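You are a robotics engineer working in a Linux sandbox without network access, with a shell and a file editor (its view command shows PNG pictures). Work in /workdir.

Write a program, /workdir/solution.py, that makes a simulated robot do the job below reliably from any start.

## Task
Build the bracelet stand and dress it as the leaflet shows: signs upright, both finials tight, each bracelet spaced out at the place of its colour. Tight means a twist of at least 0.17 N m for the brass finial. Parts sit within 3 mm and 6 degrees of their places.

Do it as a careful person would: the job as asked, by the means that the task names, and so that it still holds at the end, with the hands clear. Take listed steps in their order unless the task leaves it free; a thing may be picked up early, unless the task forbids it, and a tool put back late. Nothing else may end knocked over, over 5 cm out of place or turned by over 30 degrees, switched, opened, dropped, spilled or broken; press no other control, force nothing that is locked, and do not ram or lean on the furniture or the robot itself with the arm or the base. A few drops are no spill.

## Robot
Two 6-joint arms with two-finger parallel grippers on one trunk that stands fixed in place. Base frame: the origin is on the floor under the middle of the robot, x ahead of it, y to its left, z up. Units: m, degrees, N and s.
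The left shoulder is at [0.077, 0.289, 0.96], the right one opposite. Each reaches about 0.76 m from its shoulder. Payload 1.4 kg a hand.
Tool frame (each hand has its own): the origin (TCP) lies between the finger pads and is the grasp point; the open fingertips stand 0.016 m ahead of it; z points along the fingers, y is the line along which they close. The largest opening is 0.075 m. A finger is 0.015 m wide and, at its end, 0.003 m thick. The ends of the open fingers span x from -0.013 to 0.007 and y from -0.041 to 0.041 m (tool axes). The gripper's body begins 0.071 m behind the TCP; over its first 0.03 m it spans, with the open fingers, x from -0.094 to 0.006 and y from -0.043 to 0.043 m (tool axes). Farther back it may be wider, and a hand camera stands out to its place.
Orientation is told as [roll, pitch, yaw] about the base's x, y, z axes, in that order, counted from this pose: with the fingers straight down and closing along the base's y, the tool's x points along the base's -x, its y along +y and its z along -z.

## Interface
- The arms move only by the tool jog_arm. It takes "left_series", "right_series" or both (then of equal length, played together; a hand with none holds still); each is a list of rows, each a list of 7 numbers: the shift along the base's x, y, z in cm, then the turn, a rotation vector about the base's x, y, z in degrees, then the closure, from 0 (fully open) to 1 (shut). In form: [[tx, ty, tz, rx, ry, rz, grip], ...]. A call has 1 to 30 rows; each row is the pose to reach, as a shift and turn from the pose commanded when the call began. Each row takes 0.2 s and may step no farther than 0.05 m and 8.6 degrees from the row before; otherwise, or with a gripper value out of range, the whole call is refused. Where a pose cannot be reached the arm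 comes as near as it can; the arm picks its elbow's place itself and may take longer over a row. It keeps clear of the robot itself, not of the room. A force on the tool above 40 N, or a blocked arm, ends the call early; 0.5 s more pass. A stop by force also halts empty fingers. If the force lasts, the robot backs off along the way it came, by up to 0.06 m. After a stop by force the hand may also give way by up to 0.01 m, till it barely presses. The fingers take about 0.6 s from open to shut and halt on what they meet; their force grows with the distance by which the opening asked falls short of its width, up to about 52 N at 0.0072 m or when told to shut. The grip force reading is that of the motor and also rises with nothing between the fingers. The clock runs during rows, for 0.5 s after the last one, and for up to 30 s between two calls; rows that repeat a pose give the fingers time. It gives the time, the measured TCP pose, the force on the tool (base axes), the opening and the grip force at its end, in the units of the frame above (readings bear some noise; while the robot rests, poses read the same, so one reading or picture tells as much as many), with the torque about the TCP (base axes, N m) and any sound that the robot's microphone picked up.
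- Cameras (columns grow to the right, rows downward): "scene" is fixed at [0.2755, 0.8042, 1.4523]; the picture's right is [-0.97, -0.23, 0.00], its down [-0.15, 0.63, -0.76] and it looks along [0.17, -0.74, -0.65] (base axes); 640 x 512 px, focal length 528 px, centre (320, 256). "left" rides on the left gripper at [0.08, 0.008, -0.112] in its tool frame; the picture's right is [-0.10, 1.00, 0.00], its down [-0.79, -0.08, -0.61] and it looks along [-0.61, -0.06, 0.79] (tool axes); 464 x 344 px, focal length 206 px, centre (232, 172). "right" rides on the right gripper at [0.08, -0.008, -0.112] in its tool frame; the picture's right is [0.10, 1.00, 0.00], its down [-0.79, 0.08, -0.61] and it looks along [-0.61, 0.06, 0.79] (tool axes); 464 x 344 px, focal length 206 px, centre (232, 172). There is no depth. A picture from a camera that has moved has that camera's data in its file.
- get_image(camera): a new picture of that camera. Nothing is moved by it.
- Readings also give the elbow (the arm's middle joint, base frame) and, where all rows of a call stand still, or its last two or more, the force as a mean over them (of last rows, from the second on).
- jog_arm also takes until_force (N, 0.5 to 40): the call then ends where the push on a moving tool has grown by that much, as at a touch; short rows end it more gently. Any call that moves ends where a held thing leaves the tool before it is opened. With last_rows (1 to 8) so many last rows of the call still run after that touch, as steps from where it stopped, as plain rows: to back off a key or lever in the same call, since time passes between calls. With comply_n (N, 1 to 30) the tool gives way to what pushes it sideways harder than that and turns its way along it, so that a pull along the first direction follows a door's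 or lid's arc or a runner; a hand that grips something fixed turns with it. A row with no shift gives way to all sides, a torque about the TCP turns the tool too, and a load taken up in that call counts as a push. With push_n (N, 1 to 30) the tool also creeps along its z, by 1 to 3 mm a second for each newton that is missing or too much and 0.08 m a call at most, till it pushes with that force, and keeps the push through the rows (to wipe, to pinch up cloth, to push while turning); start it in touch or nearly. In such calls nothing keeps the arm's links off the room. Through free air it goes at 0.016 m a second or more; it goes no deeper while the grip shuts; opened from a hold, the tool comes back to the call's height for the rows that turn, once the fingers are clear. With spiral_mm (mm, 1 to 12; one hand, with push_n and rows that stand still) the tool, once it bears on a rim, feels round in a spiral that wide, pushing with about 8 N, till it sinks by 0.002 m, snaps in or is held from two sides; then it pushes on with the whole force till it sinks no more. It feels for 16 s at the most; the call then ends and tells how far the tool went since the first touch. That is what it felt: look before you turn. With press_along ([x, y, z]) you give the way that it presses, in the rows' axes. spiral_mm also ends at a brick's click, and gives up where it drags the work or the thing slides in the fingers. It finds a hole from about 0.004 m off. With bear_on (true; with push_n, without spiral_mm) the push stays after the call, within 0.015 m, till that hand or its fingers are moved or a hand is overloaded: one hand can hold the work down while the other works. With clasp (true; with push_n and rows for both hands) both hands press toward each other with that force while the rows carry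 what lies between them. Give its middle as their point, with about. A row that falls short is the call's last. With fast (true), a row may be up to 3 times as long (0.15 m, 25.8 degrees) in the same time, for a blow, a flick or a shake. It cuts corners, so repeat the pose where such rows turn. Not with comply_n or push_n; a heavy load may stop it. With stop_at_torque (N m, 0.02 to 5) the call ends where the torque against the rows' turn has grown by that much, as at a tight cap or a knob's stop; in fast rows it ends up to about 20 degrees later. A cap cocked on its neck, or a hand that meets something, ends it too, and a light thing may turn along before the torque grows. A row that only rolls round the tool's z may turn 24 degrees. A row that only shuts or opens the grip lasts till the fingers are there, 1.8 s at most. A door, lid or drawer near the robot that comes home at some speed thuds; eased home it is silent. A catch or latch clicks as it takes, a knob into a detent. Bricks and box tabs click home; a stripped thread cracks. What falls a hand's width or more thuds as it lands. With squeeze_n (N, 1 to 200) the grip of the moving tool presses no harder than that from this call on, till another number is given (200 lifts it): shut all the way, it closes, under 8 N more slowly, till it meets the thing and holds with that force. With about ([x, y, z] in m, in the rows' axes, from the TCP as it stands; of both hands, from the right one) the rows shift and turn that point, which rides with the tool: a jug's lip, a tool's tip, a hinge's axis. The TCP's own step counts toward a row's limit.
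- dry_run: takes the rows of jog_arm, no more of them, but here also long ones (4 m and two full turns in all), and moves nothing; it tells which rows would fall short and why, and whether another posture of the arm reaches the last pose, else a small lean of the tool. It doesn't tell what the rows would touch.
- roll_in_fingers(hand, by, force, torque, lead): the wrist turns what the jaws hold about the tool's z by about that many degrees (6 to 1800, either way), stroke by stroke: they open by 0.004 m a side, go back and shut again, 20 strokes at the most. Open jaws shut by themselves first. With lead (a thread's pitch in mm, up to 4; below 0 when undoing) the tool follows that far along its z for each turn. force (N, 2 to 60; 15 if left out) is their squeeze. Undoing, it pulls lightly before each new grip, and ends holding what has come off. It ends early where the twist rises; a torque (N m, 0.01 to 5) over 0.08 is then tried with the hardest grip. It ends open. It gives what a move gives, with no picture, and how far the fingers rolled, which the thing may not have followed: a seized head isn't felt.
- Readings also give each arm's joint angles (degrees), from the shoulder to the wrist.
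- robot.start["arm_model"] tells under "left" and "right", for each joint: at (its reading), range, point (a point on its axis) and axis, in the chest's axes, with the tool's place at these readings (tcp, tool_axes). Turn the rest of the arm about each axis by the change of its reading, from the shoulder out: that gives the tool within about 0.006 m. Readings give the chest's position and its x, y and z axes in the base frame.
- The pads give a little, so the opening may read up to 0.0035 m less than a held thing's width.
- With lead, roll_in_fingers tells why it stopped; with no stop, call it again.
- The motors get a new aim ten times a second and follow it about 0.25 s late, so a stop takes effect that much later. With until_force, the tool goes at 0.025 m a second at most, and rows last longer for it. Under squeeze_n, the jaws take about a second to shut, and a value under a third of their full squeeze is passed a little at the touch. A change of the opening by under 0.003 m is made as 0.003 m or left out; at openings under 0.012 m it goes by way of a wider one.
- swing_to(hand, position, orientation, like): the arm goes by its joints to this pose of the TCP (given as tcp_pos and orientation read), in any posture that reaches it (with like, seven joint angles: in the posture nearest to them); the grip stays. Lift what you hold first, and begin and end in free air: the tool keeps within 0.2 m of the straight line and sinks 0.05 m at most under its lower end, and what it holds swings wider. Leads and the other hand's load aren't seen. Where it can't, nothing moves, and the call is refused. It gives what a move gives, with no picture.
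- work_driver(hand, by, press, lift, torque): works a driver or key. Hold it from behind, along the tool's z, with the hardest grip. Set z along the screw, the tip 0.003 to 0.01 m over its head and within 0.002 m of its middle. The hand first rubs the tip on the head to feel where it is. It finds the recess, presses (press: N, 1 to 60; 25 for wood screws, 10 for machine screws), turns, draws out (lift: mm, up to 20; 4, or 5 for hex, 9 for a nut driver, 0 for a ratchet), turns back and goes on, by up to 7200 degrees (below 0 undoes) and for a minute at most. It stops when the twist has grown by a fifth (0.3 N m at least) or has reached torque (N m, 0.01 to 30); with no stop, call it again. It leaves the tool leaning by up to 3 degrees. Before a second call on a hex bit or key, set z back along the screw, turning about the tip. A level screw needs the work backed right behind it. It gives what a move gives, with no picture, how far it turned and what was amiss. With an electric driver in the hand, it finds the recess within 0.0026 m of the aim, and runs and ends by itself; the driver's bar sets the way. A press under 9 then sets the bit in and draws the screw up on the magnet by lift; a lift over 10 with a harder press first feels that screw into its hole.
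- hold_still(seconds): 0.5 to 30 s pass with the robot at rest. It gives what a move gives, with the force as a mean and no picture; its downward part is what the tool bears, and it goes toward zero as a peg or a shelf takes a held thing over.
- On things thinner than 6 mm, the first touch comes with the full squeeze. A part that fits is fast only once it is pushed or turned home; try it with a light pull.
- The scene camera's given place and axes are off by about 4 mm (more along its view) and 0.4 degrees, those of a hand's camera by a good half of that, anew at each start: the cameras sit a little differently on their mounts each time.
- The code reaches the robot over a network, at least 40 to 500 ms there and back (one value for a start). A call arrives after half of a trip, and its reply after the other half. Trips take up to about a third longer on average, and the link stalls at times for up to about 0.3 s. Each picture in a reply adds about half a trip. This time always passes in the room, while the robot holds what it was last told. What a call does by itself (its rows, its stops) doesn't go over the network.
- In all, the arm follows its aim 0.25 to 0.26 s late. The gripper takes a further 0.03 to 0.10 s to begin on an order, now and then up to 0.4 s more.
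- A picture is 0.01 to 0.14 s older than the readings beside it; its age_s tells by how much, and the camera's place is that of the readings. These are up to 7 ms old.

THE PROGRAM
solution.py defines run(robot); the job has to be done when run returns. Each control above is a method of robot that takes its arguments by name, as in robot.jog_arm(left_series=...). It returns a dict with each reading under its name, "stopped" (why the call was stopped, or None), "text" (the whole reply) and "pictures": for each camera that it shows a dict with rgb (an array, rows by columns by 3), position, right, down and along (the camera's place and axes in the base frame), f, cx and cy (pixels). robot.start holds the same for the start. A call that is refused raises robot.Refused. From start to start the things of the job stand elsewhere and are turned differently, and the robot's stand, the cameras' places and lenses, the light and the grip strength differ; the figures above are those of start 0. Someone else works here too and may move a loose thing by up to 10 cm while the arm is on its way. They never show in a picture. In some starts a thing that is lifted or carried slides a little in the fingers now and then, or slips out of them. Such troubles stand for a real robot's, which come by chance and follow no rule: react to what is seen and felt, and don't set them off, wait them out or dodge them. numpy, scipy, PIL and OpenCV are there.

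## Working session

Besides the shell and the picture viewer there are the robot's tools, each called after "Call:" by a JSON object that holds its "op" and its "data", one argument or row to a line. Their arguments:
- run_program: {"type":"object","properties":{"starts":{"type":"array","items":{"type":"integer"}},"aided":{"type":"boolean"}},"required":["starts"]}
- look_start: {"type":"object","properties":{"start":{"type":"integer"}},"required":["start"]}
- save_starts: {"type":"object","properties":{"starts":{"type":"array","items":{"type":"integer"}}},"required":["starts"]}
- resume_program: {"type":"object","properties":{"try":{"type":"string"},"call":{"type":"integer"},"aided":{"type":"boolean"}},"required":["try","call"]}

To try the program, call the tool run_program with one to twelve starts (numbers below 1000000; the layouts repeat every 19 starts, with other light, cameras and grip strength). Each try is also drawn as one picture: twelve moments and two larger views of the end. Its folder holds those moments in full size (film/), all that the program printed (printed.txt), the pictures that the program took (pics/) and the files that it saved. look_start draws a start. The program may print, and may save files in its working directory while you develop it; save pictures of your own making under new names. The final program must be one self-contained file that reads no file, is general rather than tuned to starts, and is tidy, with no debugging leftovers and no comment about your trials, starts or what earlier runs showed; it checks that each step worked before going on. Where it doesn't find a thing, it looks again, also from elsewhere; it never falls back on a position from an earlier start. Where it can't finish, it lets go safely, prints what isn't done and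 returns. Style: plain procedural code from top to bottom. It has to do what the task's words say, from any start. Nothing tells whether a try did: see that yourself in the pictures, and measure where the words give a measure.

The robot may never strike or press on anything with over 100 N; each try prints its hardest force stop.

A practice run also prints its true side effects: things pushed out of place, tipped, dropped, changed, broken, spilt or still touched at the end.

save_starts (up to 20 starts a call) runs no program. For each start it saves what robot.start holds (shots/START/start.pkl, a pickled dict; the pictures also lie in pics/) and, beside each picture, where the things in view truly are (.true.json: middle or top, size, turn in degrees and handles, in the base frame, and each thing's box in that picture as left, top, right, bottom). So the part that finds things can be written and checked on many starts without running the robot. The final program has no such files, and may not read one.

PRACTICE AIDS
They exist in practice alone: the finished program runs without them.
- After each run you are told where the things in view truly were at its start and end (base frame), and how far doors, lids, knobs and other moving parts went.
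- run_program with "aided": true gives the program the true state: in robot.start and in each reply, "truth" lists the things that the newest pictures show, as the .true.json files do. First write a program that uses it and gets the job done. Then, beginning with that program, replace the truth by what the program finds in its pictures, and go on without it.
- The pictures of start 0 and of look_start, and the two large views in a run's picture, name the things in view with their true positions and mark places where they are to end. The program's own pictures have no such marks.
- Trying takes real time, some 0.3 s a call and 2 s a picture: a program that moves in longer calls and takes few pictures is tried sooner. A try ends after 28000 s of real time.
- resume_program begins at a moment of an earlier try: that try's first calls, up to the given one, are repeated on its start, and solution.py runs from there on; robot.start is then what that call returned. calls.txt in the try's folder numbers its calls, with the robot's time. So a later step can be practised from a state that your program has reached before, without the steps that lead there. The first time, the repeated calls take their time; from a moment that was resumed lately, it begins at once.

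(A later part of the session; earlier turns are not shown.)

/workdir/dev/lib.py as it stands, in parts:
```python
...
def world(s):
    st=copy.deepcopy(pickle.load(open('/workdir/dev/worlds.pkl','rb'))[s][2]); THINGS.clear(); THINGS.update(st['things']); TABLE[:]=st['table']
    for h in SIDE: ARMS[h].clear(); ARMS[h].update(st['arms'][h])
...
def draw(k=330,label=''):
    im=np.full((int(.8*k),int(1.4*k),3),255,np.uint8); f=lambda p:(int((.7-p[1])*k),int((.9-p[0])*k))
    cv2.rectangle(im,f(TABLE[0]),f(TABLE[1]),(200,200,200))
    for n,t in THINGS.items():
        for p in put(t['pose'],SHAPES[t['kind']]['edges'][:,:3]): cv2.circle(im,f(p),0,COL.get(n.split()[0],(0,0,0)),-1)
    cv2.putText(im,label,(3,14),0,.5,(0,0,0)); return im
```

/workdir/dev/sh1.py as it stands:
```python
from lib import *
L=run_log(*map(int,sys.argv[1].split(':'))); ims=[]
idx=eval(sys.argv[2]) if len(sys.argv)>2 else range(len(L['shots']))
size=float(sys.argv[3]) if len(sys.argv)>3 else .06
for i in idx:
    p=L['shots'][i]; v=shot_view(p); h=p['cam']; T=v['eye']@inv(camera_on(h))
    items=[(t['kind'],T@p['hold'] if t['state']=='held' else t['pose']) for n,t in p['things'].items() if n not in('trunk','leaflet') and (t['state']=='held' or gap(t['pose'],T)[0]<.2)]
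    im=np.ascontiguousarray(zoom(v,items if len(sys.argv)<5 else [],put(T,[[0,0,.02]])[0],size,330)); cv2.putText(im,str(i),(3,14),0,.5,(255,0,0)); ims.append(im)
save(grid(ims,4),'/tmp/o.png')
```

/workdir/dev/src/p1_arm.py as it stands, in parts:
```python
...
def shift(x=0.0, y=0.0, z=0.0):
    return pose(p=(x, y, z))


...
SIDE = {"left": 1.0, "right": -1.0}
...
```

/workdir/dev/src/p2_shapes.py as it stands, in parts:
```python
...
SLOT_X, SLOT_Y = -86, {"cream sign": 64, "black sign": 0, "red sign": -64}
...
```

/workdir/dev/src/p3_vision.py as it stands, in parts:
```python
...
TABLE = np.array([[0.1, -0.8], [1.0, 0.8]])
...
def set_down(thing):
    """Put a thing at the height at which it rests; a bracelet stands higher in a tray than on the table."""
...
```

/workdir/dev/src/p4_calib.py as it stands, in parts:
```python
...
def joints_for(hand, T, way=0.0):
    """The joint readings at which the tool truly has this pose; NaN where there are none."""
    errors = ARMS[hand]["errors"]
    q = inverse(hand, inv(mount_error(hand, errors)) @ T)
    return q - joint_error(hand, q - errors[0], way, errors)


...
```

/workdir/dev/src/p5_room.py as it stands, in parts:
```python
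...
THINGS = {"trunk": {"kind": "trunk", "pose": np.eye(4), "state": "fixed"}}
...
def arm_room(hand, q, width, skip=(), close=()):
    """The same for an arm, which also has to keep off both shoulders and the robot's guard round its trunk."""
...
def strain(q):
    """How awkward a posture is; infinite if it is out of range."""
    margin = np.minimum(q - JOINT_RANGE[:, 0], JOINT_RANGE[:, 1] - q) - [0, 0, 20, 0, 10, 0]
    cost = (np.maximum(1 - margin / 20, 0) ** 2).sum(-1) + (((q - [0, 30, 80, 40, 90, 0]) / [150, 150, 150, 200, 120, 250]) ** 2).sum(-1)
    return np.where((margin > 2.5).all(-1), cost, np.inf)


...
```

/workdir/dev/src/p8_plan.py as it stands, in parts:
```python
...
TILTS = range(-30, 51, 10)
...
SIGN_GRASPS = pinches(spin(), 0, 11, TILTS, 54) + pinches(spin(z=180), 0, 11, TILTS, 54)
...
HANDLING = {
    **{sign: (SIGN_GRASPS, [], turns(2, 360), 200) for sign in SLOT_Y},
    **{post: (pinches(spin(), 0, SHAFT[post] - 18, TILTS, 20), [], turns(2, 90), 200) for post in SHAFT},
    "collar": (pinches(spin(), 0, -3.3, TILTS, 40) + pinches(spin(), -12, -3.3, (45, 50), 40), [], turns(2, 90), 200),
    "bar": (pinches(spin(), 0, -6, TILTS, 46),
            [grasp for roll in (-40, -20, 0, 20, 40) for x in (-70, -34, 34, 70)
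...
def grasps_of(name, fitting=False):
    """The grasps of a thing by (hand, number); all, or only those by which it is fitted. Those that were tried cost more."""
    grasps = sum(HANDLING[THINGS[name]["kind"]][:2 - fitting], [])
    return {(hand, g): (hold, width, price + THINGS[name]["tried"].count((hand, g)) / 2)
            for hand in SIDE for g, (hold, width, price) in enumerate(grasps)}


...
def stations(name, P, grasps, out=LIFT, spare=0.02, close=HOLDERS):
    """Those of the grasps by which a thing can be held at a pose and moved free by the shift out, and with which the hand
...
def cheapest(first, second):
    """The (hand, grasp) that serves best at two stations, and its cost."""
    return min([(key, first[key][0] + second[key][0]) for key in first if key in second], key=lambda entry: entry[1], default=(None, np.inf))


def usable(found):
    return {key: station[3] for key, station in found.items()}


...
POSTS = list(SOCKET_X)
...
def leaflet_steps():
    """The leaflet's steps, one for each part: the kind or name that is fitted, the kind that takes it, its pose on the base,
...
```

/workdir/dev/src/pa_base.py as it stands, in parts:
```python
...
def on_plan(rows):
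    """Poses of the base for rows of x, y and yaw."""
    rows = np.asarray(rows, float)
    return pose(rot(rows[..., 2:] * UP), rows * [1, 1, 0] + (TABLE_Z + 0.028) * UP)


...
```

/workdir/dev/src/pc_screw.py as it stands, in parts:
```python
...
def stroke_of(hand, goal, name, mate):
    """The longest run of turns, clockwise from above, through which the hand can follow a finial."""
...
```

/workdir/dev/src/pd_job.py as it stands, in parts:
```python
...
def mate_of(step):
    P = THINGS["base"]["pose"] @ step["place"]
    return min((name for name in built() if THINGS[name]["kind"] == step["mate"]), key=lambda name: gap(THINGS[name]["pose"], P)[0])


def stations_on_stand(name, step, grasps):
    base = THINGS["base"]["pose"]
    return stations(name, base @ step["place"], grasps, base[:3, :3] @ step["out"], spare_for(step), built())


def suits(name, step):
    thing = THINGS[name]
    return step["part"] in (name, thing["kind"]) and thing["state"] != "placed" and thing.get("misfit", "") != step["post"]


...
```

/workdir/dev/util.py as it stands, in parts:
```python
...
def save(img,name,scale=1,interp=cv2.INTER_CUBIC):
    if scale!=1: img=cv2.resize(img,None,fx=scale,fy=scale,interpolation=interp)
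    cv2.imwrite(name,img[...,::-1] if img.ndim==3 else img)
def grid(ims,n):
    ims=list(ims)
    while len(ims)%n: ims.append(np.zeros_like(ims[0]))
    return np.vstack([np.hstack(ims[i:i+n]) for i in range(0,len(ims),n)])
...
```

```bash
cd /workdir/dev; export OMP_NUM_THREADS=1 OPENBLAS_NUM_THREADS=1; cat util.py | head -40; cat > lay2.py <<'E'
from lib import *
ims=[]
for s in range(19):
    world(s); ims.append(draw(280,str(s)))
save(grid(ims,4),'/tmp/o.png')
E
rm -f /tmp/o.png; python lay2.py
```

```text
import json,pickle,numpy as np,cv2,os,glob
from scipy.spatial.transform import Rotation as Rot
np.set_printoptions(precision=4,suppress=True,linewidth=160)
def start(s): return pickle.load(open(f'/workdir/shots/{s}/start.pkl','rb'))
def truth(s):
    T={}
    for c in ['scene','left','right']:
        for t in json.load(open(f'/workdir/shots/{s}/pics/000_{c}.true.json'))['things']:
            T[(t['name'],tuple(t['centre']))]=t
    return sorted(T.values(),key=lambda t:(t['name'],t['centre'][1]))
def ray(p,u,v):
    return np.array(p['along'])+np.array(p['right'])*(u-p['cx'])/p['f']+np.array(p['down'])*(v-p['cy'])/p['f']
def onz(p,u,v,z):
    d=ray(p,u,v); o=np.array(p['position']); return o+d*(z-o[2])/d[2]
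def save(img,name,scale=1,interp=cv2.INTER_CUBIC):
    if scale!=1: img=cv2.resize(img,None,fx=scale,fy=scale,interpolation=interp)
    cv2.imwrite(name,img[...,::-1] if img.ndim==3 else img)
def grid(ims,n):
    ims=list(ims)
    while len(ims)%n: ims.append(np.zeros_like(ims[0]))
    return np.vstack([np.hstack(ims[i:i+n]) for i in range(0,len(ims),n)])
def survey_log(s):
    return pickle.load(open(glob.glob(f'/workdir/runs/01[02]_start{s}/log.pkl')[0],'rb'))
```

View /tmp/o.png

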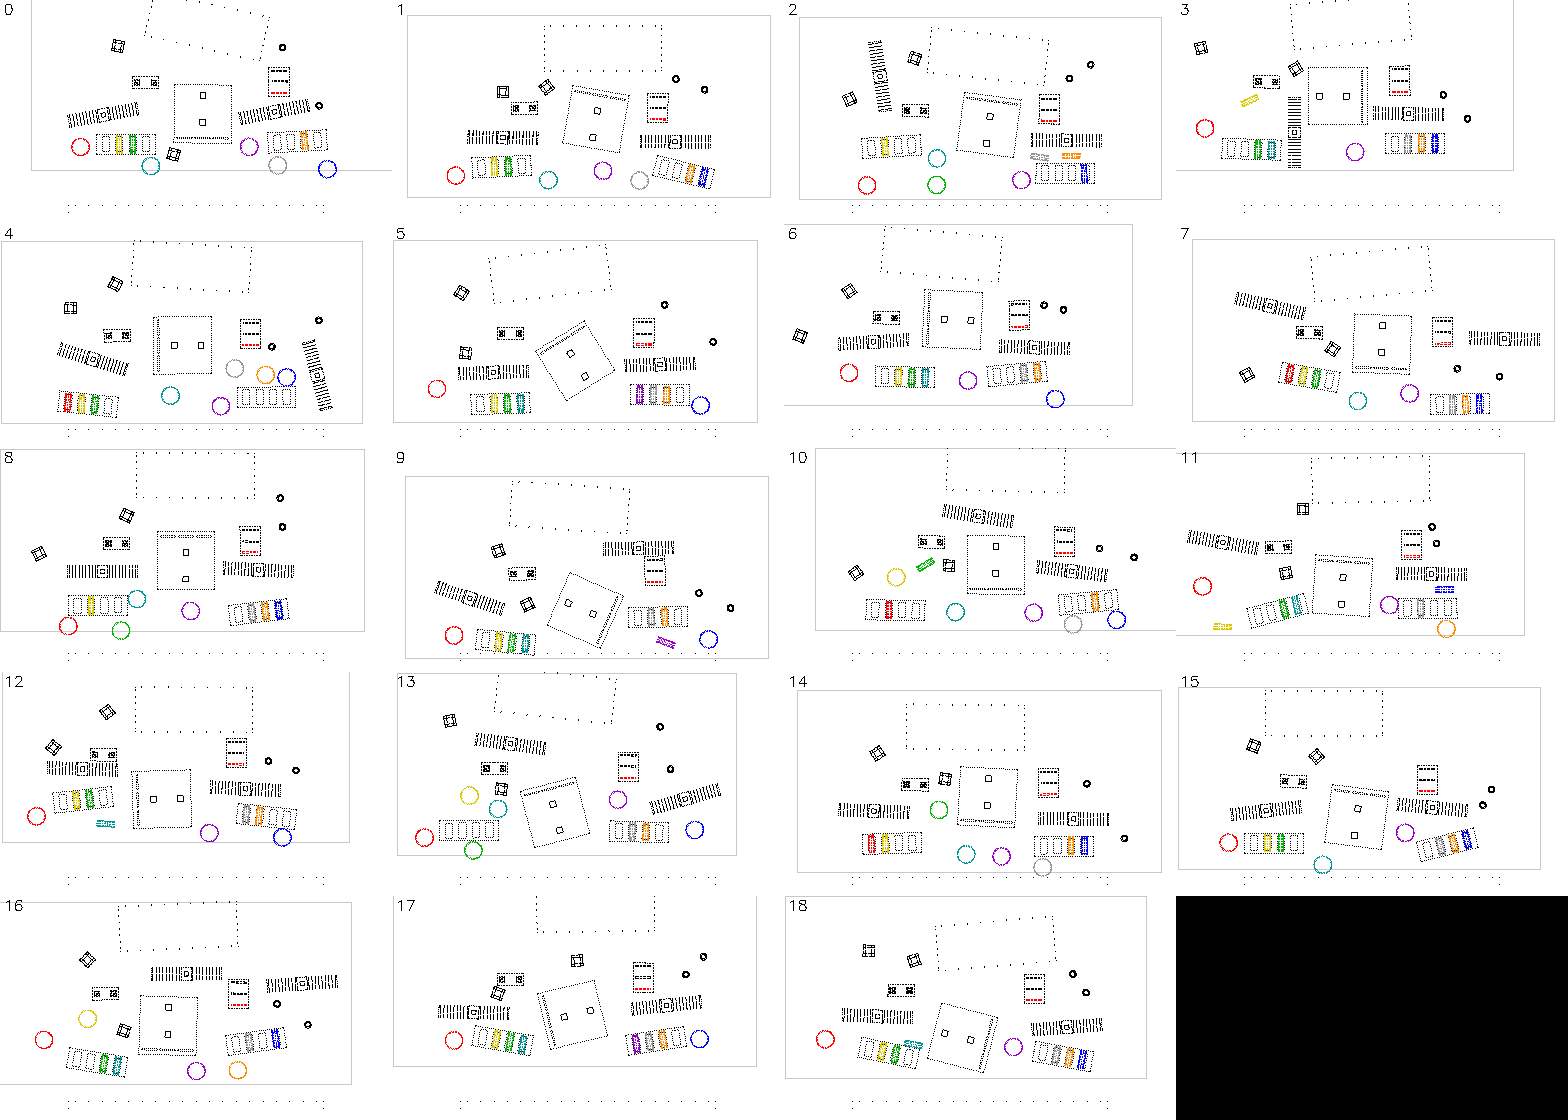

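```bash
cd /workdir/dev; export OMP_NUM_THREADS=1 OPENBLAS_NUM_THREADS=1; cat >> lib.py <<'E'
_world=world
def world(s):
    _world(s)
    for n,t in THINGS.items():
        t['tried']=[]
        if t['kind'] in HANDLING: set_down(t)
E
cat > pl8.py <<'E'
from lib import *
for s in range(19):
    world(s); o='%2d table %.3f '%(s,TABLE[0,0])
    for n in list(SLOT_Y)+POSTS:
        f=stations(n,THINGS[n]['pose'],grasps_of(n,True))
        o+=' | %s (%d,%d) %s'%(n[:5],*THINGS[n]['pose'][:2,3]*1000,''.join('%s%d '%(h[0],TILTS[g%9]*(1) ) if g<9 else '%s~%d '%(h[0],TILTS[g%9]) for h,g in f))
    print(o)
E
python pl8.py
```

```text
 0 table 0.292  | cream (609,-299) r20 r30 r40 r50  | black (647,-296) r30 r40 r50  | red s (567,-296) r10 r20 r30 r40 r50  | short (604,150) l30 l40 l50  | tall  (604,210) l30 l40 l50 
 1 table 0.196  | cream (513,-249) r0 r10 r20 r30 r40 r50  | black (554,-248) r10 r20 r30 r40 r50  | red s (473,-248) r-10 r0 r10 r20 r30 r40 r50  | short (513,197) l10 l20 l30 l40 l50  | tall  (513,257) l10 l20 l30 l40 l50 
 2 table 0.188  | cream (507,-246) r0 r10 r20 r30 r40 r50  | black (546,-246) r10 r20 r30 r40 r50  | red s (469,-246) r-10 r0 r10 r20 r30 r40 r50  | short (504,201) l0 l10 l20 l30 l40 l50  | tall  (505,261) l10 l20 l30 l40 l50 
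 3 table 0.292  | cream (612,-99) r30 r40 r50  | black (652,-99) r40 r50  | red s (572,-99) l50 r20 r30 r40  | short (606,346) l20 l30 l40 l50  | tall  (608,406) l30 l40 l50 
 4 table 0.188  | cream (506,-195) r0 r10 r20 r30 r40 r50  | black (545,-195) r10 r20 r30 r40 r50  | red s (466,-194) r0 r10 r20 r30 r40 r50  | short (502,251) l-30 l0 l10 l20 l30 l40 l50  | tall  (500,311) l10 l20 l30 l40 l50 
 5 table 0.192  | cream (507,-200) r0 r10 r20 r30 r40 r50  | black (549,-199) r10 r20 r30 r40 r50  | red s (469,-199) r-10 r0 r10 r20 r30 r40  | short (509,246) l10 l20 l30 l40 l50  | tall  (508,306) l10 l20 l30 l40 l50 
 6 table 0.252  | cream (573,-141) r20 r30 r40 r50  | black (613,-140) r30 r40 r50  | red s (533,-141) r10 r20 r30 r40  | short (564,304) l10 l20 l30 l40 l50  | tall  (565,364) l20 l30 l40 l50 
 7 table 0.196  | cream (513,-252) r0 r10 r20 r30 r40 r50  | black (553,-252) r10 r20 r30 r40 r50  | red s (473,-252) r0 r10 r20 r30 r40 r50  | short (511,193) l10 l20 l30 l40  | tall  (512,253) l10 l20 l30 l40 l50 
 8 table 0.244  | cream (565,-194) r20 r30 r40 r50  | black (607,-194) r20 r30 r40 r50  | red s (527,-193) r10 r20 r30 r40 r50  | short (558,253) l10 l20 l30 l40 l50  | tall  (558,313) l20 l30 l40 l50 
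 9 table 0.148  | cream (460,-239) r0 r10 r20 r30 r40  | black (501,-238) r0 r10 r20 r30 r40 r50  | red s (422,-239) r-10 r0 r10 r20 r30 r40  | short (450,205) l-30 l-10 l0 l10 l20 l30 l40 l50 r50  | tall  (449,265) l-30 l-20 l-10 l0 l10 l20 l30 l40 l50 
10 table 0.248  | cream (565,-302) r10 r20 r30 r40 r50  | black (605,-301) r20 r30 r40 r50  | red s (525,-301) r10 r20 r30 r40 r50  | short (563,142) l20 l30 l40 l50  | tall  (564,202) l20 l30 l40 l50 
11 table 0.232  | cream (552,-141) r20 r30 r40 r50  | black (592,-141) r20 r30 r40 r50  | red s (512,-141) l50 r10 r20 r30 r40  | short (545,304) l-30 l10 l20 l30 l40 l50  | tall  (544,364) l20 l30 l40 l50 
12 table 0.292  | cream (610,-143) r30 r40 r50  | black (649,-144) r40 r50  | red s (569,-144) r20 r30 r40  | short (603,300) l20 l30 l40 l50  | tall  (604,360) l30 l40 l50 
13 table 0.244  | cream (562,-143) r20 r30 r40 r50  | black (602,-144) r30 r40 r50  | red s (522,-143) l50 r10 r20 r30 r40  | short (554,303) l10 l20 l30 l40 l50  | tall  (555,363) l20 l30 l40 l50 
14 table 0.184  | cream (502,-245) r0 r10 r20 r30 r40 r50  | black (542,-244) r10 r20 r30 r40 r50  | red s (462,-244) r0 r10 r20 r30 r40 r50  | short (496,201) l-30 l0 l10 l20 l30 l40 l50  | tall  (498,261) l-30 l-20 l-10 l0 l10 l20 l30 l40 l50 
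15 table 0.196  | cream (514,-196) r10 r20 r30 r40 r50  | black (553,-196) r10 r20 r30 r40 r50  | red s (473,-196) r0 r10 r20 r30 r40 r50  | short (507,250) l-30 l0 l10 l20 l30 l40 l50  | tall  (510,310) l10 l20 l30 l40 l50 
16 table 0.228  | cream (551,-152) r10 r20 r30 r40  | black (591,-153) r20 r30 r40 r50  | red s (511,-152) r10 r20 r30 r40 r50  | short (550,293) l10 l20 l30 l40 l50  | tall  (550,353) l20 l30 l40 l50 
17 table 0.292  | cream (608,-196) r20 r30 r40 r50  | black (648,-196) r30 r40 r50  | red s (568,-197) r10 r20 r30 r40  | short (602,247) l20 l30 l40 l50  | tall  (602,307) l30 l40 l50 
18 table 0.248  | cream (568,-192) r10 r20 r30 r40 r50  | black (607,-193) r20 r30 r40 r50  | red s (528,-193) r10 r20 r30 r40 r50  | short (562,251) l10 l20 l30 l40 l50  | tall  (562,311) l20 l30 l40 l50 
```

```bash
cd /workdir/dev; export OMP_NUM_THREADS=1 OPENBLAS_NUM_THREADS=1; cat > pl9.py <<'E'
from lib import *
s=int(sys.argv[1]); world(s); keep=dict(THINGS)
picks={n:stations(n,THINGS[n]['pose'],grasps_of(n,True)) for n in list(SLOT_Y)+POSTS}
for n in list(THINGS):
    if THINGS[n]['kind'] in('bracelet','bar','collar','finial','tray'): del THINGS[n]
steps=leaflet_steps()
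print('      '+' '.join('%-12d'%y for y in range(-60,121,30)))
for x in range(340,541,25):
    o='%d  '%x
    for y in range(-60,121,30):
        THINGS['base']['pose']=on_plan([x/1000,y/1000,0]); c=''
        for st in steps[:5]:
            n=st['part']; w=stations_on_stand(n,st,usable(picks[n])); k,cost=cheapest(picks[n],w)
            c+='- ' if k is None else '%d '%min(9,cost*2)
        o+=c+'   '
    print(o)
E
python pl9.py 3 & python pl9.py 6 > /tmp/a6.txt; wait; cat /tmp/a6.txt
```

```text
      -60          -30          0            30           60           90           120         
340  - - - 1 2    - - - 1 2    - - - 1 2    - - - 1 2    - - - 1 2    - 3 - 1 2    - 3 - 1 2    
365  - - - 1 2    - - - 1 2    - - - 1 2    - - - 0 2    - - - 0 2    - - - 0 2    - 3 - 0 2    
390  - - - 1 2    - - - 1 2    - 3 - 1 2    - 3 - 0 2    - 3 - 0 2    - 3 - 0 2    - 2 - 0 2    
415  - 1 - 1 2    - 1 - 1 2    - 1 - 1 2    - 1 - 0 2    - 1 - 0 2    - 1 - 0 2    - 1 - 0 2    
440  3 1 1 1 2    3 1 1 1 2    3 1 1 1 2    3 1 1 0 2    3 1 1 0 2    3 1 1 0 2    3 1 3 0 2    
465  2 0 1 1 2    2 0 1 1 2    2 0 1 1 2    2 0 1 1 2    2 0 1 0 2    2 1 1 0 2    2 1 2 0 2    
490  1 0 1 1 2    1 0 1 1 2    1 0 1 1 2    1 0 1 1 2    1 0 1 1 2    1 0 2 0 2    2 1 3 0 2    
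515  1 0 1 2 2    1 0 1 1 2    1 0 1 1 2    1 0 1 1 2    1 0 1 1 2    1 0 2 1 2    2 1 4 0 2    
540  1 0 1 - 2    1 0 1 2 2    1 0 1 1 2    1 0 1 1 2    1 0 1 1 2    1 0 2 1 2    2 1 4 0 2    
      -60          -30          0            30           60           90           120         
340  - 1 - 0 2    - 1 - 0 2    - 1 - 0 2    - 1 - 0 2    - 1 - 0 2    - 1 - 0 2    - 1 - 0 2    
365  - 0 - 0 2    - 0 - 0 2    - 0 - 0 2    - 1 - 0 2    - 1 - 0 2    - 1 - 0 2    - 1 - 0 2    
390  - 0 - 1 2    - 0 - 0 2    - 0 - 0 2    - 0 - 0 2    - 0 - 0 2    - 0 - 0 2    - 0 - 0 2    
415  - 0 1 1 2    - 0 1 0 2    - 0 1 0 2    - 0 1 0 2    - 0 1 0 2    - 0 2 0 2    - 0 - 0 2    
440  1 0 0 1 2    1 0 0 1 2    1 0 0 0 2    1 0 1 0 2    1 0 1 0 1    1 0 1 0 1    1 0 3 0 1    
465  1 0 0 1 2    1 0 0 1 2    1 0 0 1 2    1 0 1 0 1    1 0 1 0 1    1 0 1 0 1    1 0 2 0 1    
490  1 0 0 2 2    1 0 0 1 2    1 0 0 1 2    1 0 1 1 1    1 0 1 0 1    1 0 2 0 1    1 0 3 0 1    
515  1 0 0 2 2    1 0 0 1 2    1 0 1 1 2    1 0 1 1 1    1 0 1 1 1    1 0 2 0 1    1 0 3 0 1    
540  0 0 0 - 2    1 0 0 2 2    1 0 1 1 2    1 0 1 1 2    1 0 1 1 1    1 0 3 1 1    1 0 5 0 1    
```

```bash
cd /workdir/dev; export OMP_NUM_THREADS=1 OPENBLAS_NUM_THREADS=1; cat > pl10.py <<'E'
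from lib import *
np.set_printoptions(precision=1,suppress=True)
world(3)
for n in list(THINGS):
    if THINGS[n]['kind'] in('bracelet','bar','collar','finial','tray'): del THINGS[n]
st=leaflet_steps()[0]
for x in(.37,.39,.415,.44):
  THINGS['base']['pose']=on_plan([x,0,0]); P=THINGS['base']['pose']@st['place']
  for g in(5,6,7,8):
    G=SIGN_GRASPS[g][0]; q=joints_for('right',P@G); print(x,TILTS[g],q,strain(q),1000*arm_room('right',q,.054,['black sign'],['base','table']))
E
python pl10.py; cat > pl11.py <<'E'
from lib import *
world(1); steps=leaflet_steps()
for n in list(THINGS):
    if THINGS[n]['kind'] in('tray','rack','holder','leaflet'): del THINGS[n]
orig={n:dict(t) for n,t in THINGS.items()}
for y in eval(sys.argv[1]):
  for x in (370,400,430,450,470,490):
    for n in orig:
        THINGS[n]=dict(orig[n])
        if n not in('trunk','base'): THINGS[n]['pose']=shift(x=2)
    B=THINGS['base']['pose']=on_plan([x/1000,y/1000,0]); o='%d %3d '%(x,y)
    for k,st in enumerate(steps):
        n=[n for n in THINGS if suits(n,st)][0]
        if k>=3:
            w=stations_on_stand(n,st,grasps_of(n,True)); o+=' %s %d/%.1f'%(st['part'][:3],len(w),min([v[0] for v in w.values()],default=9))
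        THINGS[n].update(pose=B@st['place'],state='placed')
        if st['family']=='finial': o+=' (%d)'%max(5*len(stroke_of(h,B@st['place'],n,mate_of(st))) for h in SIDE)
    print(o,flush=True)
E
python pl11.py [0] > /tmp/a0.txt & python pl11.py [60]; wait; cat /tmp/a0.txt
```

```text
0.37 20 [ 55.8  27.4 112.2  28.6 105.   56.9] 0.2553634332118194 2.3389972374112595
0.37 30 [ 60.   24.5 118.8  20.4 114.2  59.2] 0.33451718018669946 -20.153125829246118
0.37 40 [ 64.3  23.2 124.5  12.1 124.   60.9] 0.4330373687540078 -44.9902943125905
0.37 50 [ 68.6  23.9 129.3   3.3 134.1  61.9] 0.5492875903275033 -41.53975768633967
0.39 20 [ 53.2  29.4 109.2  29.  104.5  54.4] 0.2285506913988723 4.147238118669249
0.39 30 [ 57.2  26.1 116.4  20.  113.4  56.3] 0.30371130533438123 -20.390386447111116
0.39 40 [ 61.3  24.6 122.8  10.6 122.9  57.5] 0.3993394307073243 -40.37668028493108
0.39 50 [ 65.4  24.9 128.2   0.5 132.8  57.7] 0.5141293722347496 -41.28623481093841
0.415 20 [ 50.3  32.1 104.9  29.8 103.8  51.4] 0.19812893153213934 19.04018945720565
0.415 30 [ 53.9  28.4 113.   19.8 112.5  52.9] 0.26759464458076454 -4.341836090026741
0.415 40 [ 57.7  26.4 120.1   9.2 121.6  53.6] 0.3589631351013878 -15.227047704312493
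0.415 50 [ 61.6  26.5 126.3  -2.3 131.   53.1] 0.47113336321992805 -20.50427175064651
0.44 20 [ 47.6  35.  100.1  31.  103.2  48.6] 0.17152333699665262 40.0
0.44 30 [ 50.9  30.9 109.   20.  111.5  49.8] 0.2343866177479814 20.14236690832467
0.44 40 [ 54.4  28.6 116.9   8.4 120.2  50.1] 0.32074108494163656 9.925120253683996
0.44 50 [ 58.   28.3 123.8  -4.4 129.2  49.1] 0.4294047187809359 4.675929405569015
370  60  tal 12/0.2 sho 14/0.2 col 2/1.3 col 11/1.2 bar 13/0.2 bar 7/0.5 fin 18/0.4 (165) fin 8/0.4 (130) yel 16/0.2 tea 17/0.2 pur 17/0.2 ora 18/0.2 whi 20/0.2 red 19/0.2 blu 21/0.2 gre 21/0.2
400  60  tal 10/0.2 sho 14/0.1 col 2/1.3 col 12/1.1 bar 13/0.2 bar 6/0.6 fin 17/0.4 (165) fin 8/0.4 (125) yel 16/0.2 tea 17/0.2 pur 21/0.2 ora 18/0.2 whi 20/0.2 red 18/0.2 blu 21/0.2 gre 20/0.2
430  60  tal 8/0.2 sho 14/0.1 col 2/1.3 col 12/1.1 bar 14/0.2 bar 4/0.7 fin 16/0.4 (165) fin 6/0.4 (105) yel 17/0.2 tea 18/0.2 pur 21/0.2 ora 18/0.2 whi 19/0.2 red 19/0.2 blu 21/0.2 gre 20/0.2
450  60  tal 7/0.2 sho 14/0.1 col 2/1.5 col 12/1.1 bar 13/0.2 bar 1/1.2 fin 16/0.4 (165) fin 5/0.4 (90) yel 18/0.2 tea 18/0.2 pur 21/0.2 ora 18/0.2 whi 19/0.2 red 19/0.2 blu 21/0.2 gre 20/0.2
470  60  tal 6/0.2 sho 13/0.1 col 0/9.0 col 12/1.1 bar 12/0.2 bar 0/9.0 fin 15/0.3 (160) fin 5/0.5 (70) yel 18/0.2 tea 18/0.2 pur 21/0.2 ora 19/0.2 whi 19/0.2 red 19/0.2 blu 21/0.2 gre 21/0.2
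490  60  tal 4/0.3 sho 13/0.1 col 0/9.0 col 12/1.1 bar 12/0.3 bar 0/9.0 fin 14/0.3 (160) fin 3/0.5 (35) yel 19/0.2 tea 17/0.2 pur 21/0.2 ora 18/0.2 whi 19/0.2 red 18/0.2 blu 21/0.2 gre 20/0.2
370   0  tal 8/0.2 sho 13/0.2 col 2/1.3 col 10/1.2 bar 12/0.2 bar 6/0.4 fin 18/0.4 (155) fin 7/0.4 (125) yel 17/0.2 tea 17/0.2 pur 19/0.2 ora 19/0.2 whi 19/0.2 red 19/0.2 blu 21/0.2 gre 21/0.2
400   0  tal 9/0.3 sho 13/0.2 col 2/1.3 col 10/1.1 bar 12/0.2 bar 6/0.5 fin 18/0.4 (155) fin 7/0.5 (110) yel 18/0.2 tea 18/0.2 pur 19/0.2 ora 19/0.2 whi 19/0.2 red 19/0.2 blu 21/0.2 gre 21/0.2
430   0  tal 10/0.3 sho 12/0.2 col 2/1.3 col 10/1.1 bar 11/0.2 bar 5/0.7 fin 17/0.4 (155) fin 7/0.5 (85) yel 18/0.2 tea 18/0.2 pur 20/0.2 ora 19/0.2 whi 19/0.2 red 19/0.2 blu 21/0.2 gre 21/0.2
450   0  tal 9/0.3 sho 11/0.2 col 2/1.3 col 10/1.1 bar 10/0.2 bar 3/0.7 fin 17/0.4 (155) fin 6/0.5 (65) yel 18/0.2 tea 18/0.2 pur 20/0.2 ora 20/0.2 whi 19/0.2 red 19/0.2 blu 21/0.2 gre 21/0.2
470   0  tal 7/0.4 sho 10/0.2 col 1/1.8 col 10/1.1 bar 9/0.3 bar 0/9.0 fin 14/0.4 (150) fin 4/0.5 (30) yel 18/0.2 tea 18/0.2 pur 20/0.2 ora 20/0.2 whi 19/0.2 red 19/0.2 blu 21/0.2 gre 21/0.2
490   0  tal 4/0.4 sho 10/0.2 col 0/9.0 col 10/1.1 bar 9/0.3 bar 0/9.0 fin 13/0.4 (150) fin 4/0.5 (0) yel 18/0.2 tea 18/0.2 pur 20/0.2 ora 20/0.2 whi 19/0.2 red 19/0.2 blu 21/0.2 gre 21/0.2
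```

```bash
cd /workdir/runs; grep -n "cream" 054_start9/printed.txt | head -5; awk '/step cream/{f=1} f' 054_start9/printed.txt | cut -c1-150 | head -42; echo ======; awk '/step finial/{f=1} f' 054_start5/printed.txt | cut -c1-150 | head -50
```

```text
67:@ 8 step cream sign call 233 shot 83 cpu 58
68:  take cream sign right [0.462 -0.240 0.773] tool z [0.174 -0.004 -0.985]
74:@ 9 hover cream sign call 243 shot 86 cpu 59
102:cream sign: no spot to put the cream sign
103:@ 10 step cream sign call 274 shot 90 cpu 62
@ 8 step cream sign call 233 shot 83 cpu 58
  take cream sign right [0.462 -0.240 0.773] tool z [0.174 -0.004 -0.985]
  seen [-0.4 0.8 -0.0 0.0 -0.0 1.4] 0.4355
  seen [1.2 0.5 0.1 0.0 0.0 -0.1] 0.4761
  at [-1.8 0.2 -1.1 0.1 -0.0 -0.0]
  width 0.0532 0.054
  hold [1.3 -0.1 -0.2 0.0 1.2 -0.0] 0.1895 0.09452 0.0528
@ 9 hover cream sign call 243 shot 86 cpu 59
  hold [1.2 -0.1 -0.2 0.0 1.2 -0.0] 0.2418 0.1236 0.0528
  base [-0.1 0.0 -0.7 -0.0 0.1 0.1] 0.9189 145
  ways [inf 1.5 1.0 1.6]
  catch [-1.000 1.000] [0.9 1.1 14.2]
     .. [0.8 0.3 13.6] [-7.1 -14.3 0.1]
     .. [-21.0 -0.9 0.7] [-8.5 -11.5 1.8]
  hold [1.6 0.0 0.3 -0.0 1.6 0.1] 0.00604 -0.1295 0.0528
  base [0.4 0.3 -0.4 0.0 -0.0 0.0] 0.9658 143
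  ways [inf 1.5 1.0 1.5]
  catch [1.000 -1.000] [0.4 -1.4 12.6]
     .. [-11.7 -0.7 5.6] [8.0 16.0 -0.5]
     .. [-10.3 -1.8 5.1] [7.9 15.8 0.3]
     .. [0.5 -10.5 -4.5] [6.2 -0.5 0.3]
  hold [5.5 -0.0 1.8 0.0 3.8 -0.1] 0.2819 -0.07226 0.0528
  base [0.6 0.0 -0.6 -0.1 0.0 0.0] 0.9795 143
  ways [1.5 1.4 1.0 1.5]
  catch [1.000 1.000] [-1.0 -2.2 4.7]
     .. [-1.8 -3.8 -1.1] [-8.1 14.0 -0.2]
     .. [1.2 0.1 -1.4] [-7.8 13.9 -0.1]
     .. [11.3 25.0 -3.4] [-3.3 -1.9 -1.1]
  hold [0.2 -0.0 -0.3 0.0 1.0 0.0] 0.0737 0.03485 0.0528
  base [0.4 0.2 -0.1 0.1 0.0 -0.1] 0.9648 139
  ways [1.5 1.4 1.0 1.5]
  catch [1.000 1.000] [-1.8 -1.6 4.5]
     .. [-2.0 -2.4 -2.4] [-7.9 13.8 -0.0]
     .. [0.2 1.2 -2.5] [-8.0 13.9 0.0]
     .. [10.3 25.4 -4.4] [-3.3 -1.7 -1.0]
cream sign: no spot to put the cream sign
@ 10 step cream sign call 274 shot 90 cpu 62
@ 11 hover cream sign call 275 shot 90 cpu 62
  hold [2.0 -0.0 0.7 0.0 1.3 -0.0] 0.1637 -0.08458 0.0528
  base [1.0 -0.3 -0.3 -0.0 0.1 -0.0] 0.9735 148
  ways [1.4 1.3 1.1 1.7]
  catch [-1.000 1.000] [0.7 -1.2 2.8]
======
@ 37 step finial call 649 shot 163 cpu 99
  take finial 2 right [0.479 -0.446 0.751] tool z [0.163 -0.058 -0.985]
  seen [-0.8 -0.2 -0.0 -0.0 -0.0 0.0] 0.4829
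  seen [-0.3 -0.3 0.0 -0.0 -0.0 0.0] 0.5119
  at [0.3 1.0 1.1 -0.3 0.0 -0.1]
  width 0.0238 0.024
  hold [-0.1 -0.0 -0.2 -0.0 -0.5 0.0] 0.525 0.495 0.0238
finial: the right arm was stopped: stopped in row 11 (right hand): the held thing left the tool; the commanded pose is now the measured one
@ 38 step finial call 660 shot 166 cpu 110
  LOST finial 2 [0.433 -0.274 0.879]
  candidate finial 2 0.4612 upright [0.390 -0.319 0.753]
     closer 0.5136 [0.390 -0.315 0.753]
  take finial 2 right [0.390 -0.315 0.751] tool z [-0.000 0.000 -1.000]
  seen [0.6 -0.2 0.0 -0.0 0.0 -0.0] 0.3801
  seen [1.0 -0.5 0.1 0.0 -0.0 -0.0] 0.3638
  at [-1.5 0.3 0.4 -0.1 0.2 0.3]
  width 0.0238 0.024
  hold [-0.6 0.0 -0.4 -0.0 -0.0 -0.0] 0.3178 0.2116 0.0238
@ 39 hover finial call 680 shot 174 cpu 117
  hold [-0.6 0.0 -0.4 0.0 -0.0 -0.0] 0.3 0.2572 0.0238
  base [0.9 -0.2 0.6 -0.1 -0.0 -0.1] 0.871 90
  mate [0.2 -0.2 0.8 -0.3 -0.1 -0.2] 0.6871
  ways [1.5 inf 1.2 1.2]
  catch [-1.000 1.000] [-3.5 2.0 -0.7]
     .. [-7.4 3.5 -9.3] [-10.5 -9.6 0.1]
     .. [-2.4 -2.5 -8.0] [-10.2 -9.4 0.4]
     .. [-1.5 -5.1 -5.9] [-10.3 0.9 -0.4]
     .. [-2.0 -5.6 -10.0] [-0.7 1.1 0.1]
  sunk [2.7 -4.4 -0.7 -0.9 -0.5 0.1]
  hold [-0.6 -0.0 -0.3 0.0 -0.3 0.0] 0.3016 0.2359 0.0238
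  base [-0.9 1.0 -0.2 -0.0 0.1 0.0] 0.7949 75
  mate [-3.4 1.3 0.1 -0.2 -0.2 0.3] 0.5019
  pull [-0.4 1.0 8.8 0.2 -0.0 0.1] 0.2136 0.3237
  sunk [-1.2 -3.4 -1.7 -1.1 0.2 0.0]
  tighten right [105.0 55.0 5.0 -45.0]
  base [0.0 0.0 0.0 0.0 0.0 0.0] 0.4444 33
  mate [-0.7 0.3 0.4 -0.4 -0.1 0.4] 0.5557
finial: it isn't between the fingers
@ 40 step finial call 702 shot 178 cpu 117
  tighten right [105.0 55.0 5.0 -45.0]
  base [0.0 0.0 0.0 0.0 0.0 0.0] 0.5278 33
  mate [-0.4 0.3 0.3 0.2 -0.2 0.7] 0.3758
finial: it isn't between the fingers
@ 41 step finial call 708 shot 179 cpu 118
  tighten right [105.0 55.0 5.0 -45.0]
  base [0.0 0.0 0.0 0.0 0.0 0.0] 0.5556 33
  mate [0.5 0.2 0.4 0.3 -0.2 0.5] 0.3856
finial: it isn't between the fingers
@ 42 step finial call 714 shot 180 cpu 118
  tighten right [105.0 55.0 5.0 -45.0]
```

```bash
cd /workdir/runs; cut -c1-150 054_start14/printed.txt | grep -v "lag\|seen\|width" | head -50 | tail -32; grep -h "TRUE\|CHECK" 054_start5/printed.txt 054_start9/printed.txt; ls 054_start5
```

```text
  park collar 2 left 0 upright [0.314 0.550]
finial 1: no free way for the left arm
  park collar 2 left 0 upright [0.314 0.550]
finial 1: no free way for the left arm
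  park collar 2 left 0 upright [0.314 0.550]
finial 2: no free way for the left arm
  park collar 2 left 0 upright [0.314 0.550]
finial 2: no free way for the left arm
  park collar 2 left 0 upright [0.314 0.550]
finial 2: no free way for the left arm
  park collar 2 left 0 upright [0.314 0.550]
purple bracelet: no free way for the left arm
  park collar 2 left 0 upright [0.314 0.550]
purple bracelet: no free way for the left arm
  park collar 2 left 0 upright [0.314 0.550]
purple bracelet: no free way for the left arm
  park collar 2 left 0 upright [0.314 0.550]
green bracelet: no free way for the left arm
  park collar 2 left 0 upright [0.314 0.550]
green bracelet: no free way for the left arm
  park collar 2 left 0 upright [0.314 0.550]
green bracelet: no free way for the left arm
  park collar 2 left 0 upright [0.314 0.550]
teal bracelet: no free way for the left arm
  park collar 2 left 0 upright [0.314 0.550]
teal bracelet: no free way for the left arm
  park collar 2 left 0 upright [0.314 0.550]
teal bracelet: no free way for the left arm
  park collar 2 left 0 upright [0.314 0.550]
yellow bracelet: no free way for the left arm
  park collar 2 left 0 upright [0.314 0.550]
yellow bracelet: no free way for the left arm
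  CHECK black sign [0.032 -0.489 -0.515] [0.079 -0.038 -0.051] 0.6928
  TRUE black sign [0.000 -1.000 0.000] yaw 0 tilt 0
  CHECK red sign [0.036 -0.625 -0.097] [0.225 -0.041 -0.135] 0.7078
  TRUE red sign [0.0 -1.0 0.0] yaw 0 tilt 0
  CHECK cream sign [-0.123 -0.589 -0.050] [0.130 -0.186 0.048] 0.656
  TRUE cream sign [0.0 -1.0 0.0] yaw 0 tilt 0
  CHECK tall post [0.029 0.286 -0.124] [-0.130 0.132 -0.244] 0.6624
  TRUE tall post [0.000 0.000 -0.000] yaw 0 tilt 0
  CHECK short post [0.426 -0.197 0.353] [-0.330 -0.066 -0.103] 0.6834
  TRUE short post [0.000 0.000 0.000] yaw 0 tilt 0
  CHECK collar 2 [-0.654 0.351 -0.077] [-0.2 0.1 -1.4] 0.7072
  TRUE collar [-1.0 0.0 -0.5] yaw -1 tilt 0
  CHECK collar 1 [-0.495 0.283 0.340] [-0.243 -0.107 -0.262] 0.6963
  TRUE collar [-1.000 1.000 -0.500] yaw 0 tilt 0
  CHECK bar 1 [0.7 1.1 0.4] [0.047 -0.531 -0.351] 0.7347
  TRUE bar [0.000 0.000 -0.000] yaw 0 tilt 0
  CHECK bar 2 [0.090 0.903 0.167] [0.030 0.312 -0.018] 0.7053
  TRUE bar [-1.0 0.0 0.0] yaw 0 tilt 0
  CHECK black sign [-0.009 0.419 -0.406] [0.024 0.094 -0.085] 0.7208
  TRUE black sign [0.000 0.000 0.000] yaw 1 tilt 0
  CHECK red sign [-0.014 -0.485 -0.137] [-0.168 -0.063 0.525] 0.6768
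  TRUE red sign [-0.121 0.493 0.000] yaw 0 tilt 0
calls.txt
film
film.png
log.pkl
pics
printed.txt
solution.py
```

```bash
cd /workdir/dev; export OMP_NUM_THREADS=1 OPENBLAS_NUM_THREADS=1; rm -f /tmp/o.png; python sh1.py 54:9 "[83,84,85,86,87,88,78,79]" .07; cp /tmp/o.png /tmp/o9.png; rm /tmp/o.png; python sh1.py 54:5 "[165,171,172,173,174,175,176,177]" .04; grep -v "lag\|seen\|width" ../runs/054_start14/printed.txt | cut -c1-130| head -24 | tail -9
```

```text
collar 2: no free way for the left arm
  park collar 2 left 0 upright [0.314 0.550]
finial 1: no free way for the left arm
  park collar 2 left 0 upright [0.314 0.550]
finial 1: no free way for the left arm
  park collar 2 left 0 upright [0.314 0.550]
finial 1: no free way for the left arm
  park collar 2 left 0 upright [0.314 0.550]
finial 2: no free way for the left arm
```

View /tmp/o9.png

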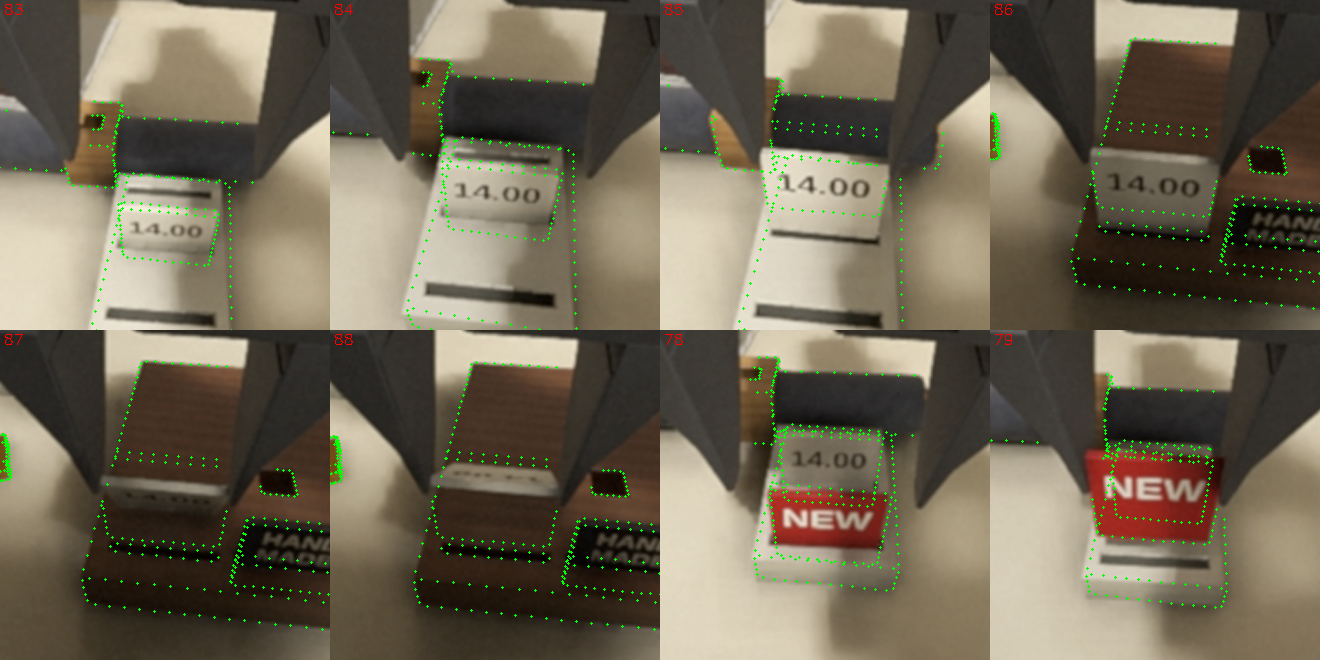

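View /tmp/o.png

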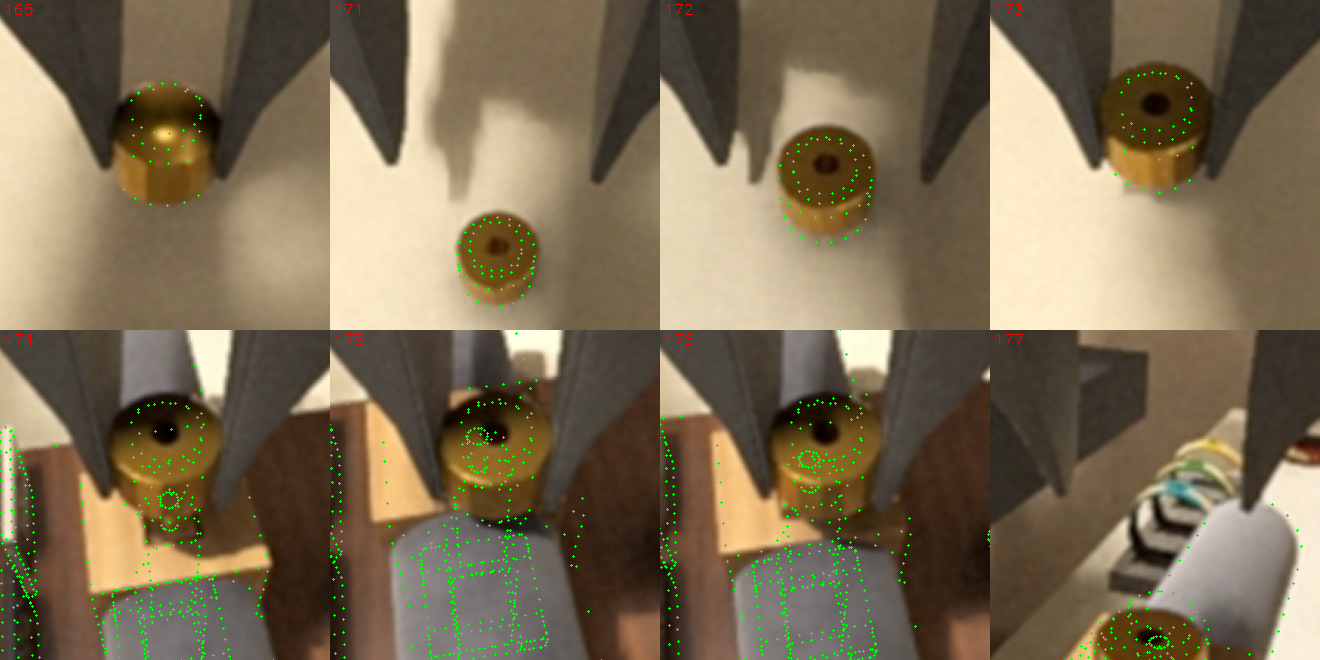

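```bash
cd /workdir/dev; export OMP_NUM_THREADS=1 OPENBLAS_NUM_THREADS=1
grep -h "lag" ../runs/054_start{5,9,14}/printed.txt | tr '\n' ' '; echo; cat > dr3.py <<'E'
from lib import *
np.set_printoptions(precision=1,suppress=True)
for s in (3,6,12,17,9,5,14):
    L=pickle.load(open(f'/workdir/runs/054_start{s}/log.pkl','rb')); o=[]
    for c in L['calls'][140:260]:
        if c[0]=='jog_arm':
            for h in SIDE:
                r=c[2]
                if r[h+'_grasp_force']>20 and r[h+'_tcp_pos'][2]<.785 and abs(r[h+'_width']-.0274)*abs(r[h+'_width']-.0635)<2e-5 and len(c[3])>5: o.append(np.r_[r[h+'_wrist_force'],10*r[h+'_torque'][2]])
    print(s,*o[:9])
E
python dr3.py; grep -v "lag\|seen\|width" ../runs/054_start14/printed.txt | cut -c1-130| head -17 | tail -8
```

```text
  lag [-22.0 -23.9 -10.9 -5.5 4.0 0.2]   lag [-12.2 -11.2 -5.8 -2.2 2.3 -0.6]   lag [-38.7 -7.3 -3.6 -1.8 8.3 -1.0]   lag [-15.9 -4.8 0.3 -1.1 3.2 -0.4]   lag [-6.2 -0.9 1.6 -0.1 1.5 -1.1]   lag [-4.1 0.2 1.1 -0.5 1.1 -2.2]   lag [-28.6 -20.2 8.1 -3.4 5.6 2.3]   lag [16.3 37.6 -4.0 6.8 -4.0 -1.1]   lag [-4.1 -37.2 -0.6 -6.3 0.5 -3.8]   lag [5.0 38.4 -1.2 6.4 -1.7 -1.2]   lag [-1.1 -45.1 0.8 -8.0 -0.1 -5.1]   lag [1.4 38.1 -0.0 6.5 -1.0 -1.0]   lag [-4.4 -44.8 0.1 -7.8 0.4 -5.6]   lag [3.6 36.2 -1.8 6.9 -1.9 0.3]   lag [-5.9 -43.3 -0.1 -7.5 0.4 -4.5]   lag [6.3 41.3 -0.3 7.6 -1.7 -1.0]   lag [-6.8 -41.4 -0.5 -6.5 0.6 -5.1]   lag [4.9 34.1 -1.1 6.8 -1.7 -0.0]   lag [-6.2 -43.3 -0.2 -7.7 0.5 -4.6]   lag [-17.0 -1.5 -2.6 1.2 2.1 -0.7]   lag [-15.9 -0.6 -2.5 0.7 2.3 -0.8]   lag [-0.4 3.5 -0.1 -0.1 0.2 1.2]   lag [-0.5 2.3 0.7 -0.4 0.3 0.8]   lag [-1.5 1.8 1.0 -0.3 0.8 0.8]   lag [-14.8 12.0 -1.2 0.6 1.3 1.5]   lag [-15.6 4.5 -3.2 -0.3 1.9 0.3]   lag [-14.8 4.1 -3.2 -0.0 2.2 0.1] 
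3 [6.7 1.9 4.5 5.4] [-3.8 -0.2  4.3  7.5] [ 0.  -1.4  2.6  8.8] [-11.9   2.5  -0.5  10.7] [-3.7 -0.1  0.  11.4] [14.9  0.3  2.3 -3.5] [ 4.2  4.3  0.1 -3.8] [-4.5 -3.6  0.3 -0.7]
6 [7.8 4.1 1.8 2.6] [  2.2  -1.2   1.3 -12. ] [ -2.7   1.    0.2 -10.4] [ -1.    1.1   1.3 -10.9] [  1.7  -1.1   0.  -10.2] [ 9.1 -2.6  1.4 -1.4] [ 4.8  1.2  1.4 -2.2] [ 4.9  0.3  1.5 -1.5] [-6.5  1.3 -2.7  0.3]
12 [-0.3  5.2  3.  -5. ] [ 1.2  7.3  3.2 -3.9] [ 4.5  9.3  0.1 -6.1] [-0.3 -5.3  0.3 -4.9] [-1.4  9.8  0.1  4.2] [-0.8 -7.9 -0.4 -4.5] [-2.8  8.2 -1.   5. ]
17 [ 1.2 -0.9  0.4 -0.6] [  0.6   3.3   1.1 -10.4] [ 0.3  1.5  0.5 -9.8] [ -2.   -0.5   0.9 -10.2] [-1.9  5.   2.3  4.7] [-2.2 -6.2 -0.4 -3.7] [-3.2 10.1  0.2  5.3] [-1.7 -8.5 -0.6 -5.5] [-1.9 10.4 -0.7  4. ]
9 [-2.6  1.2 -0.1  9.5] [ 0.8 -0.7  0.   9. ] [-3.7  1.4 -0.1  8.9] [ 4.2 -2.9  0.4 -2.6]
5 [ 4.7  5.9  2.9 -2.9] [ 1.1  5.4 -0.2  4.5] [-4.1 10.3 -1.1  3. ] [-0.5  7.3 -0.6  1.7]
14 [ 7.7  0.   1.1 -2.4] [ 9.5 -0.4  1.1 -2.9]
  at [0.9 -0.7 2.3 -0.0 -0.1 -0.0]
  hold [-0.9 -0.0 0.2 -0.0 0.2 -0.1] 0.7974 0.4885 0.0389
collar 2: no free way for the left arm
  park collar 2 left 0 upright [0.314 0.550]
collar 2: no free way for the left arm
  park collar 2 left 0 upright [0.314 0.550]
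collar 2: no free way for the left arm
  park collar 2 left 0 upright [0.314 0.550]
```

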